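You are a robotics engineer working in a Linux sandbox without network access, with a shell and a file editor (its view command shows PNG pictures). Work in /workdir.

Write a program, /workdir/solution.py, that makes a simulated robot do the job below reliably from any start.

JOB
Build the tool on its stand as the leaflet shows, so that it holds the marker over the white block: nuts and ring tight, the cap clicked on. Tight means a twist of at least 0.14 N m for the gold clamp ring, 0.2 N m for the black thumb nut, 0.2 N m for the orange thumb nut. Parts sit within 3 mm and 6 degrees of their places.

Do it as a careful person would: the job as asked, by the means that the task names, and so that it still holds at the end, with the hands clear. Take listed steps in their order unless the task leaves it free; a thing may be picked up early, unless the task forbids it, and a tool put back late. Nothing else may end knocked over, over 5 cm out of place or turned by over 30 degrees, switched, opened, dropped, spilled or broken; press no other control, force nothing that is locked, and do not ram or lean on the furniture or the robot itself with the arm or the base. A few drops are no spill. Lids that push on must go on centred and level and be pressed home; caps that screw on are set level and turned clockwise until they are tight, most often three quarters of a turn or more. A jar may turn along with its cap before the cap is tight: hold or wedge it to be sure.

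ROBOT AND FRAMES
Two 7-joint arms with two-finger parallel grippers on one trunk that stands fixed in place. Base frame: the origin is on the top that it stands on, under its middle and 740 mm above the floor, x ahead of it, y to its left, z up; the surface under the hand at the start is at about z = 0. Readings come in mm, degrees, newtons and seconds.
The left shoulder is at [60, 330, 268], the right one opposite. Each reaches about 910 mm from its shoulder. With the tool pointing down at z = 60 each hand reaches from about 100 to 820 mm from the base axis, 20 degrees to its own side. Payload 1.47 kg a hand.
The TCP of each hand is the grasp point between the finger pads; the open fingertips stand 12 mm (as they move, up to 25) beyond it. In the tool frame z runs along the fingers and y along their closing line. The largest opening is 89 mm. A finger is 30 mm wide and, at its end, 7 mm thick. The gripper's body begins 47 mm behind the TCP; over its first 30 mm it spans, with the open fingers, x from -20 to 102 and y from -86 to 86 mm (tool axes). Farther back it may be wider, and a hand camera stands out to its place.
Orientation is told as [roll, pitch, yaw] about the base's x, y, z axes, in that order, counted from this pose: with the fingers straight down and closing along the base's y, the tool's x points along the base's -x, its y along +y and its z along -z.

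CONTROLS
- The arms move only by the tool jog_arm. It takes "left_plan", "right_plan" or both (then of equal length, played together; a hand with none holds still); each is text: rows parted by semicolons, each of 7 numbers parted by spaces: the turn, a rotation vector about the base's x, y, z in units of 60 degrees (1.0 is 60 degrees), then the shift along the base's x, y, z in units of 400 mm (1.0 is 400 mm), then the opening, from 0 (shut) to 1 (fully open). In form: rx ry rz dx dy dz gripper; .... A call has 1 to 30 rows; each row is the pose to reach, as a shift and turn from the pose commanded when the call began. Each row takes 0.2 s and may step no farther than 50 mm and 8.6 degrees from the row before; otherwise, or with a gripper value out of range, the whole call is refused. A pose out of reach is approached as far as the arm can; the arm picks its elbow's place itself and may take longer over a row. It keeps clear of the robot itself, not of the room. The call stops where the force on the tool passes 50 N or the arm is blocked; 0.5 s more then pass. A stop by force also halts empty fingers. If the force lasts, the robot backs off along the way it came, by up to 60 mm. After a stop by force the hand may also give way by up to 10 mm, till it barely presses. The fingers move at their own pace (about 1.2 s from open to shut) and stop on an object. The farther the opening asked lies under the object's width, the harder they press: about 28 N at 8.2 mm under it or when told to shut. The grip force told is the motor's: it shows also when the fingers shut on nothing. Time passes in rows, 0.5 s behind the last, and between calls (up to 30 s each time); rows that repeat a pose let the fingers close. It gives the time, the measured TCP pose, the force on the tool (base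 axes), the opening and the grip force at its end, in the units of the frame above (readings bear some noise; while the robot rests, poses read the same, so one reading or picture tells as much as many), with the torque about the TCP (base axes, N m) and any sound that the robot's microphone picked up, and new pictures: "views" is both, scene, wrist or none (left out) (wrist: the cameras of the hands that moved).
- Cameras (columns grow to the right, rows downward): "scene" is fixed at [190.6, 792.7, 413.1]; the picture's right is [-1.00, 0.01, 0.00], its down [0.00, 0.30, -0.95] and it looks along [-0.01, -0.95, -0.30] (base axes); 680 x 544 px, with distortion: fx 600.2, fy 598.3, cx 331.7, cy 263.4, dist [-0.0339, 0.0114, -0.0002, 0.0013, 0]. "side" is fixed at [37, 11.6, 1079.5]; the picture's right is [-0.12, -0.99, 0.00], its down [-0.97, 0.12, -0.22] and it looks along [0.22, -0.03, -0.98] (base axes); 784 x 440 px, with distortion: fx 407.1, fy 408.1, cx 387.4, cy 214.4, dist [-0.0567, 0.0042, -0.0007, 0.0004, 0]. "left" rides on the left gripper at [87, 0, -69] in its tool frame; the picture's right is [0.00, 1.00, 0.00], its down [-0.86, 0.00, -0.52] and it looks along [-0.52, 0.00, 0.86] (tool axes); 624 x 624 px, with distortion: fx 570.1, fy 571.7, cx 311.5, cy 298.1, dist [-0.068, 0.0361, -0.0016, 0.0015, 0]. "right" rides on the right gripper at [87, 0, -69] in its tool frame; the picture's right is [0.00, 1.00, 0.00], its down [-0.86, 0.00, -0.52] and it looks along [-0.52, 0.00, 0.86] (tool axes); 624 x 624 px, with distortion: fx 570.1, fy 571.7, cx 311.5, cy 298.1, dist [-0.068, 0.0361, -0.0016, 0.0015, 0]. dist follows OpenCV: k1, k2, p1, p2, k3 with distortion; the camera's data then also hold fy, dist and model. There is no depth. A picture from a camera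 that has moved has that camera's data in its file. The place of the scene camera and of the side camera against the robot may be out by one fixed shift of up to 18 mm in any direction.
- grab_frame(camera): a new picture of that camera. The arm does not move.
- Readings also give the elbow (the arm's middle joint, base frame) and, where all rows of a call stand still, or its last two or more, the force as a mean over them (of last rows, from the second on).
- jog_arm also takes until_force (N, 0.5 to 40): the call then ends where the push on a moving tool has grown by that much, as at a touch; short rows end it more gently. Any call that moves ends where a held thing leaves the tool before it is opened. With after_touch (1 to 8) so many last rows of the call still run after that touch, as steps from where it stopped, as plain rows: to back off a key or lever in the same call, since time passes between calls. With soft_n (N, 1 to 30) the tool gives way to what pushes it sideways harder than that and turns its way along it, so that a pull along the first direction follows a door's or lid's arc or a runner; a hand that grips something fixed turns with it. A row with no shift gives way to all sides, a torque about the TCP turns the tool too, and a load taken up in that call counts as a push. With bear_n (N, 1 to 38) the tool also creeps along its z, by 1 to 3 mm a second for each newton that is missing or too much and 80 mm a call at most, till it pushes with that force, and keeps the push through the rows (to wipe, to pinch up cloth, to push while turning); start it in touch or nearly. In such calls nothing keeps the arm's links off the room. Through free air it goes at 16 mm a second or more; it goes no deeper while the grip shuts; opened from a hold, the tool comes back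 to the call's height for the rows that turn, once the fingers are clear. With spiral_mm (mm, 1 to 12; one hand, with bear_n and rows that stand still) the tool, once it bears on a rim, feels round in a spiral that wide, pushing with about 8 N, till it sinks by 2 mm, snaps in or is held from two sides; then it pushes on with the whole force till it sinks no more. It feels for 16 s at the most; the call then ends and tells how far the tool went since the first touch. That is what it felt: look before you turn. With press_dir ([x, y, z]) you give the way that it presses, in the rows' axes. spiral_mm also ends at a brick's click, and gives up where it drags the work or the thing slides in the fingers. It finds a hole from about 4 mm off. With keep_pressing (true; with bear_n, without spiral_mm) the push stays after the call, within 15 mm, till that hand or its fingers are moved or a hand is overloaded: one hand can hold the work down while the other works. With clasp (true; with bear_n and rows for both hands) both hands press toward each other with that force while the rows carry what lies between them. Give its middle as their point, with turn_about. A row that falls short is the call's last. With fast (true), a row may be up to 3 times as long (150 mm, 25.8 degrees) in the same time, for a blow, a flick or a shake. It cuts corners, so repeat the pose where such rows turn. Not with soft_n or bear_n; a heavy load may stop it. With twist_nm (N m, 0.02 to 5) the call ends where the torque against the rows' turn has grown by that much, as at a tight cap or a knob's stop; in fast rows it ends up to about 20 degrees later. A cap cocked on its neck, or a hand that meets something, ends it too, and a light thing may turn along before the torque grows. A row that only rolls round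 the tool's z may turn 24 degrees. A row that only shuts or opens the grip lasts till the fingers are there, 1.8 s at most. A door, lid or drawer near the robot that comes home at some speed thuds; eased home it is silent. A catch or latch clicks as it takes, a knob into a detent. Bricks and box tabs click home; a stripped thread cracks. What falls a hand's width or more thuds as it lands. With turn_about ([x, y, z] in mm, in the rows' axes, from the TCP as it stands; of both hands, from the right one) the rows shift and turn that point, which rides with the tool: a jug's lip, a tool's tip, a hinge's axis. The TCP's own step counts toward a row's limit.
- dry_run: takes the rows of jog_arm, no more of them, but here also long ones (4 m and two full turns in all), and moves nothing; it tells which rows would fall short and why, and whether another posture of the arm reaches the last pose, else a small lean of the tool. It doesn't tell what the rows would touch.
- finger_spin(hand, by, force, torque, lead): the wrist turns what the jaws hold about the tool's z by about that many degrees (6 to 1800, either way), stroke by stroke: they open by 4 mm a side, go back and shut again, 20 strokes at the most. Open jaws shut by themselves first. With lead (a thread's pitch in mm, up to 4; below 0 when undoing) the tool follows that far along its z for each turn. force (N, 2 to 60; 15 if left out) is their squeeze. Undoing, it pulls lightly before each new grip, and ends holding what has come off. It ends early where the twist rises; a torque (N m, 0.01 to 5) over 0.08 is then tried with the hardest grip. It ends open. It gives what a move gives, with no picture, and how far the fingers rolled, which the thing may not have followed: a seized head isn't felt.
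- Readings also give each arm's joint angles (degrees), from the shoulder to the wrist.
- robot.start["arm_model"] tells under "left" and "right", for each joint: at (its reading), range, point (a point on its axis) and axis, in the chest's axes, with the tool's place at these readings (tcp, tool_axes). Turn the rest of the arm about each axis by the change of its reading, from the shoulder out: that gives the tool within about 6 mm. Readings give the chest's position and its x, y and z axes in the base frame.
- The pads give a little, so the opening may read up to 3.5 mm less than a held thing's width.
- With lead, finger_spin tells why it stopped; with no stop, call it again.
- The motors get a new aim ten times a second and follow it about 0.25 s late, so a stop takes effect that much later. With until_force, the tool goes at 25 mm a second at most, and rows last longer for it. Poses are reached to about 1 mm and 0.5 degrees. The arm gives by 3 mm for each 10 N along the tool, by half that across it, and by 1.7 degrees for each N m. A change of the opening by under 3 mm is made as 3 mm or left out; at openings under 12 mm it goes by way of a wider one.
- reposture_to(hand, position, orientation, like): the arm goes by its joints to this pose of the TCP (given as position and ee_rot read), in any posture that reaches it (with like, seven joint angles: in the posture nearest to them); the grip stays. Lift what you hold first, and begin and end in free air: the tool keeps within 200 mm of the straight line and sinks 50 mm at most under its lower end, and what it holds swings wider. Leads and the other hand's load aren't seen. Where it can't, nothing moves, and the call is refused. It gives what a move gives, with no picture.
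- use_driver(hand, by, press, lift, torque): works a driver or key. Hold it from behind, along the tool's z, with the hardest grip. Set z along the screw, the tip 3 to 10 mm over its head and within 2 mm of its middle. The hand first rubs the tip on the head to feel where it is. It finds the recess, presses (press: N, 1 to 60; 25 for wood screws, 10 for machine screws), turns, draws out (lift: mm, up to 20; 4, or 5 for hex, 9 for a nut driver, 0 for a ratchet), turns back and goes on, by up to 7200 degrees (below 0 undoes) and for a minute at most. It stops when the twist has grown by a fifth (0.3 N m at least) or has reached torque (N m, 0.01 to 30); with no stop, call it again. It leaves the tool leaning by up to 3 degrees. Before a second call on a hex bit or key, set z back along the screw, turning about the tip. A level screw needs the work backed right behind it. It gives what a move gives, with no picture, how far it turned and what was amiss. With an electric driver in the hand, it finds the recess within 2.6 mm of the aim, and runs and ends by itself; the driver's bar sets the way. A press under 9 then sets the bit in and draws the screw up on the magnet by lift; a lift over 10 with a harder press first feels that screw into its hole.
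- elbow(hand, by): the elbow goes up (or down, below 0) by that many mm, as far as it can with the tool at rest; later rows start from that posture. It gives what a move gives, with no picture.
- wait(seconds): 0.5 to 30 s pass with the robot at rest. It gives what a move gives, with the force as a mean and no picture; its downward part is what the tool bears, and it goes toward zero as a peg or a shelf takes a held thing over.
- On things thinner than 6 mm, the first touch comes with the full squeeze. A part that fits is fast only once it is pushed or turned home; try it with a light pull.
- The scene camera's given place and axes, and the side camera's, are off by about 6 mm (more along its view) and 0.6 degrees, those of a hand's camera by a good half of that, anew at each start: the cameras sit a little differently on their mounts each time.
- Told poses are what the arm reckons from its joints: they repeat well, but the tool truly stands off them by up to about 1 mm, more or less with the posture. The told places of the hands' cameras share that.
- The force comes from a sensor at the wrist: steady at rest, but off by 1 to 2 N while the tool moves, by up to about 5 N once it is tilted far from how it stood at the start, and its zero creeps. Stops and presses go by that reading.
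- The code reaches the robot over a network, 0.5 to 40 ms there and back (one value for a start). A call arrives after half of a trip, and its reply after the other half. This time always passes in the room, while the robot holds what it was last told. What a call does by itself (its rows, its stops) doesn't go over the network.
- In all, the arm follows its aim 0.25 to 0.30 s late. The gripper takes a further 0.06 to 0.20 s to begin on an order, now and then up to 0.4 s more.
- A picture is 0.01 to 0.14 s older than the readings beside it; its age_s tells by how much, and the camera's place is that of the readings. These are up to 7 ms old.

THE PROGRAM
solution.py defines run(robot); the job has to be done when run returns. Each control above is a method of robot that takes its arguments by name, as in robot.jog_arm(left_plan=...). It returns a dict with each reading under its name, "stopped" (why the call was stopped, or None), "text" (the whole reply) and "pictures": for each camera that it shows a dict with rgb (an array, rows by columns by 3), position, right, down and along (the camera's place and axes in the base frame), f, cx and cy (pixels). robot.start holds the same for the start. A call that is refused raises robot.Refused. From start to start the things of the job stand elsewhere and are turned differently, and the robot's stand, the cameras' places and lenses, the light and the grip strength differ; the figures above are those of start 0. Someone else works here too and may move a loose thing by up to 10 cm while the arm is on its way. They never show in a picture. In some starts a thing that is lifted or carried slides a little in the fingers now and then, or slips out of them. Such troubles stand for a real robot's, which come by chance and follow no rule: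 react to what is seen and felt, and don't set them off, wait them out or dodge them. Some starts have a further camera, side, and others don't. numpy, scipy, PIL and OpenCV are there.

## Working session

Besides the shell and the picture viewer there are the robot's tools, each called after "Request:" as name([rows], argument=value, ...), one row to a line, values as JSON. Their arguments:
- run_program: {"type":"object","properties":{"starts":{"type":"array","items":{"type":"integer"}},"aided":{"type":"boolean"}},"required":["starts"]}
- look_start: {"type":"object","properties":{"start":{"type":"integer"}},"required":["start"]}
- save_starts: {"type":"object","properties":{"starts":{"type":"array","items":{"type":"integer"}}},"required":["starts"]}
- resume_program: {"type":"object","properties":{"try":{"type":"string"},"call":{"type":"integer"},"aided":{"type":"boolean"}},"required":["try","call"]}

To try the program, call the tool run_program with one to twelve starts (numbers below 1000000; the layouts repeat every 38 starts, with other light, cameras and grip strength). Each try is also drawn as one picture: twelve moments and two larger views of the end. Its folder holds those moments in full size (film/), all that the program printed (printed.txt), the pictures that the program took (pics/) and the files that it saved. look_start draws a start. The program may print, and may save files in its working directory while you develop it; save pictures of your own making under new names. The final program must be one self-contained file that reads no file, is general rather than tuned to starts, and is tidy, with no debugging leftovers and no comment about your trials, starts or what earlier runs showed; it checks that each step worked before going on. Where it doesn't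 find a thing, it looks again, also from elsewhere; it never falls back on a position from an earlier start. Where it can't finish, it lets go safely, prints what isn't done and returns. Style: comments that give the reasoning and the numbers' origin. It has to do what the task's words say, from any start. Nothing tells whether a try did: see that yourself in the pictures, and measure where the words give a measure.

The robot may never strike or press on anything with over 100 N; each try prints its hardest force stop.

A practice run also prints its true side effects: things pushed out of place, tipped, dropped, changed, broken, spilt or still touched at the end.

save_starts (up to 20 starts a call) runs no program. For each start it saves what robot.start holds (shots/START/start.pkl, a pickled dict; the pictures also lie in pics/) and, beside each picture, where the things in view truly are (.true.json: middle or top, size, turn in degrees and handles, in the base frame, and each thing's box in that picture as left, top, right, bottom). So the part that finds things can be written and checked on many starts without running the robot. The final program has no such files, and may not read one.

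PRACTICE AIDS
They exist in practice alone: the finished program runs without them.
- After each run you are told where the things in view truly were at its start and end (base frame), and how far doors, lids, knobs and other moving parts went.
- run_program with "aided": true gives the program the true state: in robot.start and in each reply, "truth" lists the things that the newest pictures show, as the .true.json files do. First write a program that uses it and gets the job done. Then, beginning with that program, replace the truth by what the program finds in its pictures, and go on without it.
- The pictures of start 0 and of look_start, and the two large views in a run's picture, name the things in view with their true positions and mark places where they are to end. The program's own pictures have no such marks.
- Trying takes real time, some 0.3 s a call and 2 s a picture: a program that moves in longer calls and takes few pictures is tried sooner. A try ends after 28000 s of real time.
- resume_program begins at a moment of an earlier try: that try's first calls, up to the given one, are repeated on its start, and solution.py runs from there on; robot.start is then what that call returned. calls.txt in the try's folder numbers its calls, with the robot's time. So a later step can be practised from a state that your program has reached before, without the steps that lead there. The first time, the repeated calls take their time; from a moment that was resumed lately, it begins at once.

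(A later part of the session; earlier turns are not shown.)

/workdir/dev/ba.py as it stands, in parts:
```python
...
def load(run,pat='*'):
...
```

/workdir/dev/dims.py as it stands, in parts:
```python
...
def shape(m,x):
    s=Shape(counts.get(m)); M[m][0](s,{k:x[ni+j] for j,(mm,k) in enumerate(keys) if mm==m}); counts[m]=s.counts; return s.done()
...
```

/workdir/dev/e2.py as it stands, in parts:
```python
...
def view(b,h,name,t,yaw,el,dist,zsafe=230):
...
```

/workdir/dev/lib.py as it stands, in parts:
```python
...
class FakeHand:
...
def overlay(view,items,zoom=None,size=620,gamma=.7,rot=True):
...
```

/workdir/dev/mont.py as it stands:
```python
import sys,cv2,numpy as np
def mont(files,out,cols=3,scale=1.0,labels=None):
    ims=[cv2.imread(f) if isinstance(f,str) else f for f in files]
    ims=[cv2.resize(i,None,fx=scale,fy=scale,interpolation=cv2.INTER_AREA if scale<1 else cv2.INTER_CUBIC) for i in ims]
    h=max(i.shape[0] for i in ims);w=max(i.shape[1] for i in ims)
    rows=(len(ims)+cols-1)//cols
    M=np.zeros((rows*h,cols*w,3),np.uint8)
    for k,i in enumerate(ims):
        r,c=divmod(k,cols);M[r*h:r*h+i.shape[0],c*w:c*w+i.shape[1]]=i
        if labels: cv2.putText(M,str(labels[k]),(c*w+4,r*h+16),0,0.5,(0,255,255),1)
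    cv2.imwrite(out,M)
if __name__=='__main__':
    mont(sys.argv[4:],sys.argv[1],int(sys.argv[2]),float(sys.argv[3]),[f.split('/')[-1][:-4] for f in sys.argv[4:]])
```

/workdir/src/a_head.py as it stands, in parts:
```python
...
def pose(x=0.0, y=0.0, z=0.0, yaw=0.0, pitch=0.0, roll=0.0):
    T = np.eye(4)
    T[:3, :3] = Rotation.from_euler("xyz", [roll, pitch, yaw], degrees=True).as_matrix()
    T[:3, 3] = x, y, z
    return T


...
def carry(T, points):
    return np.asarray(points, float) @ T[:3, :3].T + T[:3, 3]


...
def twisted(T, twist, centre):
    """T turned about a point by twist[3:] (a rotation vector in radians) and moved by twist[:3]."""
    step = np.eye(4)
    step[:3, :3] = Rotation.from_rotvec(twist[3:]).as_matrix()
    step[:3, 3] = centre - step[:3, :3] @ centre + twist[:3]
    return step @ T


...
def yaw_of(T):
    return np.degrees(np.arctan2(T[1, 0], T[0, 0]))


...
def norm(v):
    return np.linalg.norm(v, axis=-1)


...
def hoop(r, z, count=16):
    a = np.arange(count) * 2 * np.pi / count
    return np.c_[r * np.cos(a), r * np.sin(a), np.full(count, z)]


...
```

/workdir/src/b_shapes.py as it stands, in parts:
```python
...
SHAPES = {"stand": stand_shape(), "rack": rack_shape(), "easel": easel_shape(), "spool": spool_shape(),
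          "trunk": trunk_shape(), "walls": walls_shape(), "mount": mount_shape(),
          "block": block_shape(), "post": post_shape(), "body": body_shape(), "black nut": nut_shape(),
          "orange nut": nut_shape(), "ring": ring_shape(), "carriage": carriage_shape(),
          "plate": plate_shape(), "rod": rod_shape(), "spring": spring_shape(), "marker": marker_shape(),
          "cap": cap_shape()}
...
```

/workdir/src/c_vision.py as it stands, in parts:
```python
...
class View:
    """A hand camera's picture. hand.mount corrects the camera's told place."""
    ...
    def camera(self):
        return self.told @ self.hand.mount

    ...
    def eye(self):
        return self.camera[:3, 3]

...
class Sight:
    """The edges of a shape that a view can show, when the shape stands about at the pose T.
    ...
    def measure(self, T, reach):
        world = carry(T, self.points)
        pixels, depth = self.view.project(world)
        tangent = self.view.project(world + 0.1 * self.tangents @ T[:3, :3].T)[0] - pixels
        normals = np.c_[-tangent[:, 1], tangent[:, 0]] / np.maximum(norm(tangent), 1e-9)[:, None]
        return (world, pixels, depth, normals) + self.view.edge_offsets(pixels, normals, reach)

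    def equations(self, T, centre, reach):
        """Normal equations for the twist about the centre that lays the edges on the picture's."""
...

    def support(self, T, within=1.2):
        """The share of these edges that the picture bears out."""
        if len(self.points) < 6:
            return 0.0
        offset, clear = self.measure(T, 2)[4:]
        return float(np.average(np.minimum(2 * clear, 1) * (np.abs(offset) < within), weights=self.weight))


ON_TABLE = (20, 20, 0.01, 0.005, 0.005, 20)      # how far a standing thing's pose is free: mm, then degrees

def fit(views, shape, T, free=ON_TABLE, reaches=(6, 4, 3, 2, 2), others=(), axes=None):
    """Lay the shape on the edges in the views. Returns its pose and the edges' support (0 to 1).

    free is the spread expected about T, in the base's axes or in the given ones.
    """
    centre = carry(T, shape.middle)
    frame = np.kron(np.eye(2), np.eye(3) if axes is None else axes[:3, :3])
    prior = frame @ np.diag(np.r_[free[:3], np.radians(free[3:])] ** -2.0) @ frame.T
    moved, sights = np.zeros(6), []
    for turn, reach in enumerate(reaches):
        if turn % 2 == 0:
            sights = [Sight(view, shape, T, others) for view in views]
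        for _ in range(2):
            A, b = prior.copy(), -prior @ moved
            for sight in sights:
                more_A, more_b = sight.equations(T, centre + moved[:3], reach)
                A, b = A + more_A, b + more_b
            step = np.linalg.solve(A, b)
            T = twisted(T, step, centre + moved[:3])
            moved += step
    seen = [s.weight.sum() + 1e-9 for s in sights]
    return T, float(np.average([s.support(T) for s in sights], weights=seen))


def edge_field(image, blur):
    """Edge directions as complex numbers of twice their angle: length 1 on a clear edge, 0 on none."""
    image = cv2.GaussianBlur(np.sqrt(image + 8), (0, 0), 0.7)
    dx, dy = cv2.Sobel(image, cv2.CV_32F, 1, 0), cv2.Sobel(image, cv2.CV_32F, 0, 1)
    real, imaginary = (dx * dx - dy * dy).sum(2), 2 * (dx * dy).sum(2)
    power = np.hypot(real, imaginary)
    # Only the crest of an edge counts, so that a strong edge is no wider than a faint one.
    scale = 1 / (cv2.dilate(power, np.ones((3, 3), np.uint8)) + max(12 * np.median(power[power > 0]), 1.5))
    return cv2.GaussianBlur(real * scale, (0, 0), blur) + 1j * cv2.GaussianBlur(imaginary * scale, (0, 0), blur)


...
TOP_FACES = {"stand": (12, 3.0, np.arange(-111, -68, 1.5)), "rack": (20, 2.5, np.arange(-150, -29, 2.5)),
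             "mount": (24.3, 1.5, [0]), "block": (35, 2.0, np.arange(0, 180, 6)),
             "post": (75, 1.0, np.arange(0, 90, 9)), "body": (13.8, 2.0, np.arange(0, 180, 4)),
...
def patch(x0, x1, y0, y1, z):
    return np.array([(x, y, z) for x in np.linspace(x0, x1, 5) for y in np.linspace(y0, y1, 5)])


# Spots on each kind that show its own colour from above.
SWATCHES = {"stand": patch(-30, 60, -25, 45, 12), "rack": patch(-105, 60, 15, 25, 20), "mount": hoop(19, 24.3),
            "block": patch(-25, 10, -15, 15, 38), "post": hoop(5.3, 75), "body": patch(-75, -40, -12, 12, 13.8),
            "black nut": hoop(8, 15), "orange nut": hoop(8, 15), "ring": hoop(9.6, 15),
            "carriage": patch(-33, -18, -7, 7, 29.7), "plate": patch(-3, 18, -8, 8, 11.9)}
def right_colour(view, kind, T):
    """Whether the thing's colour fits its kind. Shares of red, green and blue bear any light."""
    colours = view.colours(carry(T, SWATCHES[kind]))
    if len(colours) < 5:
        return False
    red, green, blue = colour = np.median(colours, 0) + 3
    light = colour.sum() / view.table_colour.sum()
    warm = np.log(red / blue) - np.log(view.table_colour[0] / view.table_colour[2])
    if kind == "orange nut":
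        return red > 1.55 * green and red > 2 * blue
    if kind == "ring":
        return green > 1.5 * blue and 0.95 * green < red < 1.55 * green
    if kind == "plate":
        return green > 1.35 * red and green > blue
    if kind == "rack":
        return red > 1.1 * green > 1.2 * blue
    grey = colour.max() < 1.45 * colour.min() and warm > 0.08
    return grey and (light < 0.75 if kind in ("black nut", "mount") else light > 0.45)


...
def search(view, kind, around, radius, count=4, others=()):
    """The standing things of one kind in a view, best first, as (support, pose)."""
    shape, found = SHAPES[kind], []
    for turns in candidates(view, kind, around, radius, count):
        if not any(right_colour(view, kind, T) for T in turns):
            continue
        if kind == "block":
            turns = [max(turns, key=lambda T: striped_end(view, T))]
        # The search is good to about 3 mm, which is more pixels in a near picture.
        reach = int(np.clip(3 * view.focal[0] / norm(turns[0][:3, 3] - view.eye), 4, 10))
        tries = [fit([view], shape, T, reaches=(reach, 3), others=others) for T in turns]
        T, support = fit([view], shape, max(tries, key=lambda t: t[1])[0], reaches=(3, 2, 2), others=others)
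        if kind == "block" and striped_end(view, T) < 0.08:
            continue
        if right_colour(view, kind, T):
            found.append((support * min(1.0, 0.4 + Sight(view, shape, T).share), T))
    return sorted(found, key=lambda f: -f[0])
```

View /workdir/view/a.png

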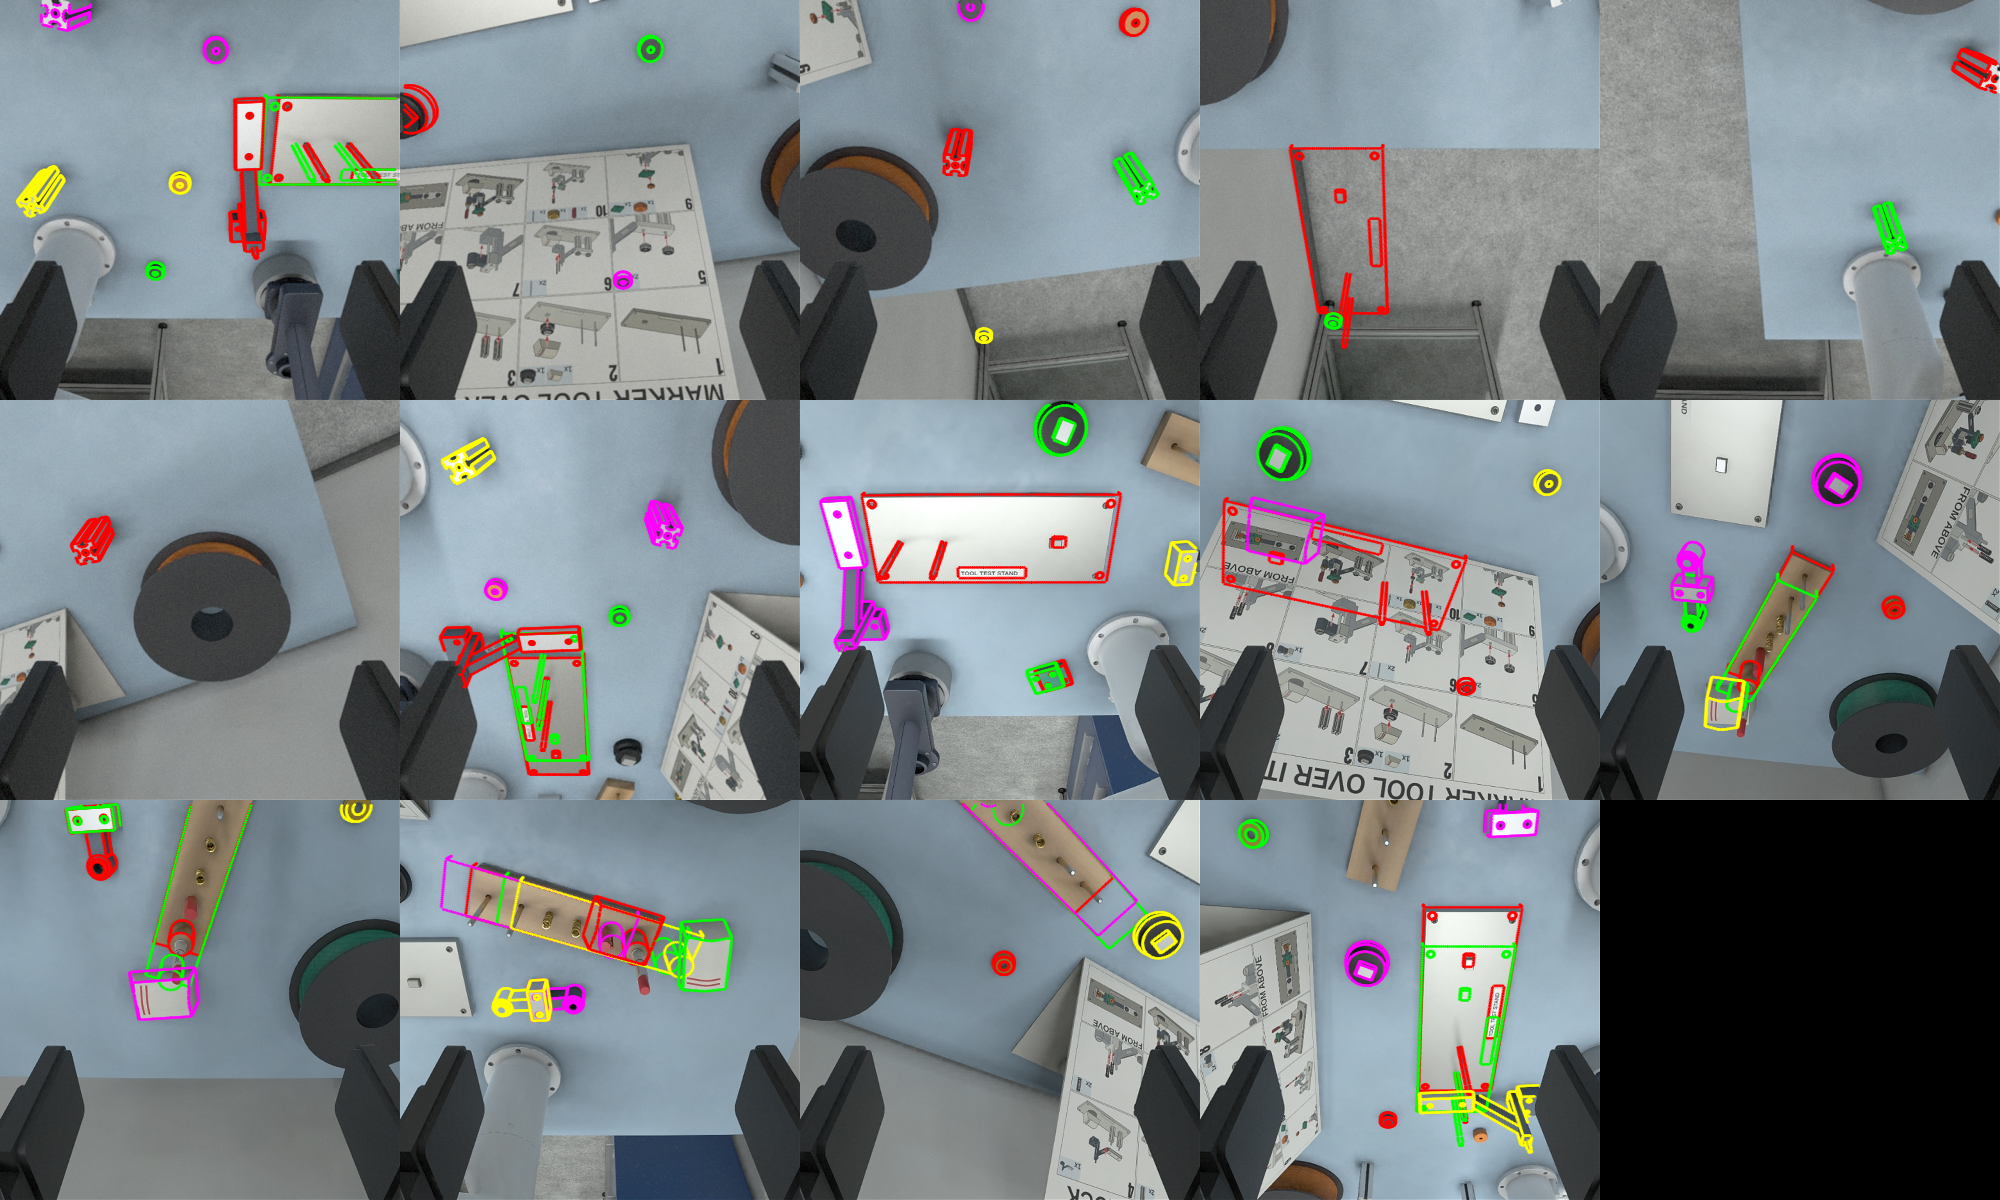

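```bash
cd /workdir; python - <<'EOF'
p='src/c_vision.py'; s=open(p).read()
old=s[s.index("def fit(views"):s.index("def edge_field")]
new='''def fit(view, shape, T, free=ON_TABLE, reaches=(6, 4, 3, 2, 2), others=(), axes=None, riders=()):
    """Lay the shape on the edges in the view. Returns its pose and the edges' support (0 to 1).

    free is the spread expected about T, in the base's axes or in the given ones. The search
    along each edge's normal narrows by the reaches (pixels). riders are (shape, pose) pairs
    that move with the shape.
    """
    centre = carry(T, shape.middle)
    frame = np.kron(np.eye(2), np.eye(3) if axes is None else axes[:3, :3])
    prior = frame @ np.diag(np.r_[free[:3], np.radians(free[3:])] ** -2.0) @ frame.T
    group, moved, sights = [(shape, T), *riders], np.zeros(6), []
    for turn, reach in enumerate(reaches):
        if turn % 2 == 0:
            sights = [Sight(view, *member, [*others, *group[:k], *group[k + 1:]]) for k, member in enumerate(group)]
        for _ in range(2):
            A, b = prior.copy(), -prior @ moved
            for sight, (_, at) in zip(sights, group):
                more_A, more_b = sight.equations(at, centre + moved[:3], reach)
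                A, b = A + more_A, b + more_b
            step = np.linalg.solve(A, b)
            group = [(member, twisted(at, step, centre + moved[:3])) for member, at in group]
            moved += step
    supports = [sight.support(at) for sight, (_, at) in zip(sights, group)]
    return group[0][1], float(np.average(supports, weights=[sight.weight.sum() + 1e-9 for sight in sights]))


'''
s=s.replace(old,new).replace("fit([view], ","fit(view, ")
s=s.replace('''             "mount": (24.3, 1.5, [0]),''','''             "easel": (3, 3.0, np.arange(-12, 13, 1.5)), "spool": (70, 4.0, [0]),
             "mount": (24.3, 1.5, [0]),''')
s=s.replace('''"mount": hoop(19, 24.3),
''','''"mount": hoop(19, 24.3),
            "easel": patch(3, 5, -200, 200, 10), "spool": hoop(70, 70),
''')
s=s.replace('''("black nut", "mount")''','''("black nut", "mount", "spool")''')
s=s.replace('''        # The search is good''','''        if kind == "easel":     # only its lower edge was matched, and that slides along itself
            slides = [turns[0] @ pose(y=y) for y in range(-200, 201, 8)]
            turns = sorted(slides, key=lambda T: -Sight(view, shape, T).backing(T, 5))[:3]
        # The search is good''')
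s=s.replace('''    def support(self, T, within=1.2):
        """The share of these edges that the picture bears out."""
        if len(self.points) < 6:
            return 0.0
        offset, clear = self.measure(T, 2)[4:]
        return float(np.average(np.minimum(2 * clear, 1) * (np.abs(offset) < within), weights=self.weight))
''','''    def backing(self, T, reach=2):
        """The weight of those edges that the picture bears out."""
        if len(self.points) < 6:
            return 0.0
        offset, clear = self.measure(T, reach)[4:]
        return float(self.weight @ (np.minimum(2 * clear, 1) * (np.abs(offset) < 0.6 * reach)))

    def support(self, T):
        return self.backing(T) / (self.weight.sum() + 1e-9)
''')
open(p,'w').write(s)
EOF
cat > dev/t5.py <<'EOF'
import sys; sys.path.insert(0,'/workdir/dev')
from lib import *
import time
from mont import mont
ims=[]
for run in sys.argv[1:]:
  print(run); best=[]
  for n,(h,p) in enumerate(pickle.load(open(f'runs/{run}/survey.pkl','rb'))):
    v=View(p,FakeHand(),88.8); around=v.eye[:2]+250*v.camera[:2,2]/norm(v.camera[:2,2]); items=[]; t=time.time()
    for kind in ('easel','spool'):
        for sup,T in search(v,kind,around,330):
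            if sup>.4: print('  ',n,kind,round(sup,2),T[:2,3].round(),round(yaw_of(T),1),round(Sight(v,SHAPES[kind],T).share,2)); items.append((kind,T))
    if any(k=='easel' for k,_ in items): ims.append(overlay(v,items,size=330,rot=False))
  print(time.time()-t)
mont(ims[:24],'view/a.png',6)
EOF
python dev/t5.py 006_start15 006_start0 006_start21
```

```text
006_start15
   0 easel 0.47 [-103.  395.] -1.1 0.33
   1 easel 0.87 [466. -52.] -4.6 0.47
   1 easel 0.87 [466. -52.] -4.6 0.47
   1 easel 0.87 [466. -52.] -4.6 0.47
   1 easel 0.77 [465. -63.] -4.6 0.46
   2 easel 0.46 [465. 651.] -0.3 0.4
   2 spool 0.74 [549. 349.] -39.6 0.66
   3 easel 0.54 [473. 728.] 0.1 0.45
   5 easel 0.43 [703. 324.] 0.3 0.41
   5 spool 0.53 [553. 354.] 6.5 1.0
   6 easel 0.75 [467. -58.] -4.5 0.43
   6 easel 0.75 [467. -58.] -4.5 0.43
   6 easel 0.72 [466. -70.] -4.5 0.43
   6 easel 0.72 [466. -70.] -4.5 0.43
   7 easel 0.56 [ 296. -156.] 0.1 0.37
   7 easel 0.56 [ 296. -156.] 0.1 0.37
   7 easel 0.55 [ 296. -156.] 0.1 0.37
   8 easel 0.76 [460. -64.] -4.7 0.43
   8 easel 0.74 [460. -66.] -4.7 0.44
   8 easel 0.74 [460. -66.] -4.7 0.44
   8 easel 0.74 [461. -56.] -4.7 0.42
   9 spool 0.67 [ 551. -572.] -59.7 0.77
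   10 spool 0.59 [ 551. -580.] 1.2 0.51
   12 easel 0.74 [460. -55.] -4.5 0.34
   12 easel 0.66 [462. -45.] -4.7 0.34
   12 easel 0.62 [ 693. -369.] 0.1 0.41
   12 spool 0.62 [ 547. -585.] 50.9 0.54
   13 easel 0.89 [459. -54.] -5.0 0.49
   13 easel 0.89 [459. -54.] -5.0 0.49
   13 easel 0.89 [459. -54.] -5.0 0.49
   13 easel 0.78 [458. -58.] -4.8 0.49
0.41893696784973145
006_start0
   0 spool 0.42 [-80. 116.] -22.5 1.0
   1 easel 0.84 [481.  61.] 3.8 0.44
   1 easel 0.84 [481.  61.] 3.8 0.44
   1 easel 0.84 [481.  61.] 3.8 0.44
   1 easel 0.84 [481.  61.] 3.8 0.44
   2 spool 0.59 [603. 399.] -90.2 0.51
   3 easel 0.54 [497. 774.] 0.1 0.43
   3 easel 0.42 [165. 795.] 0.2 0.59
   4 easel 0.66 [-49. 220.] 3.3 0.31
   5 spool 0.87 [605. 401.] 96.3 1.0
   6 easel 0.84 [480.  45.] 3.8 0.46
   6 easel 0.83 [480.  43.] 3.9 0.46
   6 easel 0.83 [480.  43.] 3.9 0.46
   6 easel 0.83 [480.  43.] 3.9 0.46
   7 easel 0.47 [228. -50.] -0.4 0.57
   7 easel 0.47 [228. -50.] -0.4 0.57
   7 easel 0.45 [228. -50.] -0.4 0.57
   8 easel 0.87 [482.  52.] 3.4 0.47
   8 easel 0.87 [482.  52.] 3.4 0.47
   9 spool 0.74 [ 601. -542.] 50.8 0.59
   10 spool 0.71 [ 602. -541.] 21.1 0.42
   12 easel 0.63 [ 749. -181.] -0.3 0.48
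   12 spool 0.84 [ 605. -543.] -79.9 0.59
   13 easel 0.82 [484.  66.] 3.1 0.42
   13 easel 0.81 [485.  57.] 3.1 0.42
   13 easel 0.81 [485.  57.] 3.1 0.42
   13 easel 0.41 [235. -95.] -0.4 0.75
0.4129331111907959
006_start21
   0 easel 0.42 [-51. 403.] -0.4 0.4
   1 easel 0.75 [ 499. -105.] -3.1 0.43
   1 easel 0.75 [ 499. -105.] -3.1 0.43
   1 easel 0.72 [504.   4.] -3.1 0.46
   1 easel 0.72 [510. 108.] -3.1 0.46
   2 spool 0.79 [605. 397.] -88.3 0.51
   3 easel 0.55 [497. 791.] 0.2 0.42
   3 easel 0.54 [497. 781.] 0.2 0.42
   5 easel 0.45 [763. 279.] -4.6 0.36
   5 easel 0.44 [763. 279.] -4.5 0.36
   5 easel 0.44 [763. 279.] -4.5 0.37
   5 spool 0.87 [601. 401.] 69.2 1.0
   6 easel 0.81 [504.  -5.] -3.1 0.42
   6 easel 0.81 [504.  -5.] -3.1 0.42
   6 easel 0.81 [504.  -5.] -3.1 0.42
   6 easel 0.76 [504.   4.] -3.2 0.42
   7 easel 0.56 [348. -37.] 0.1 0.32
   7 easel 0.51 [227. -36.] 0.1 0.58
   7 easel 0.5 [227. -36.] 0.1 0.58
   7 spool 0.43 [ -76. -113.] 19.0 1.0
   8 easel 0.77 [ 500. -107.] -3.4 0.46
   8 easel 0.76 [ 500. -105.] -3.4 0.46
   8 easel 0.76 [513. 111.] -3.4 0.44
   9 spool 0.77 [ 603. -537.] -51.5 0.56
   10 spool 0.65 [ 602. -537.] 46.6 0.42
   12 easel 0.72 [ 747. -283.] -0.1 0.38
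   12 easel 0.65 [ 755. -279.] 0.0 0.38
   12 spool 0.82 [ 605. -542.] -71.4 0.58
   13 easel 0.82 [508.  14.] -3.4 0.43
   13 easel 0.82 [508.  14.] -3.4 0.43
   13 easel 0.82 [508.  14.] -3.4 0.43
   13 easel 0.77 [509.  16.] -3.4 0.43
0.37133312225341797
```

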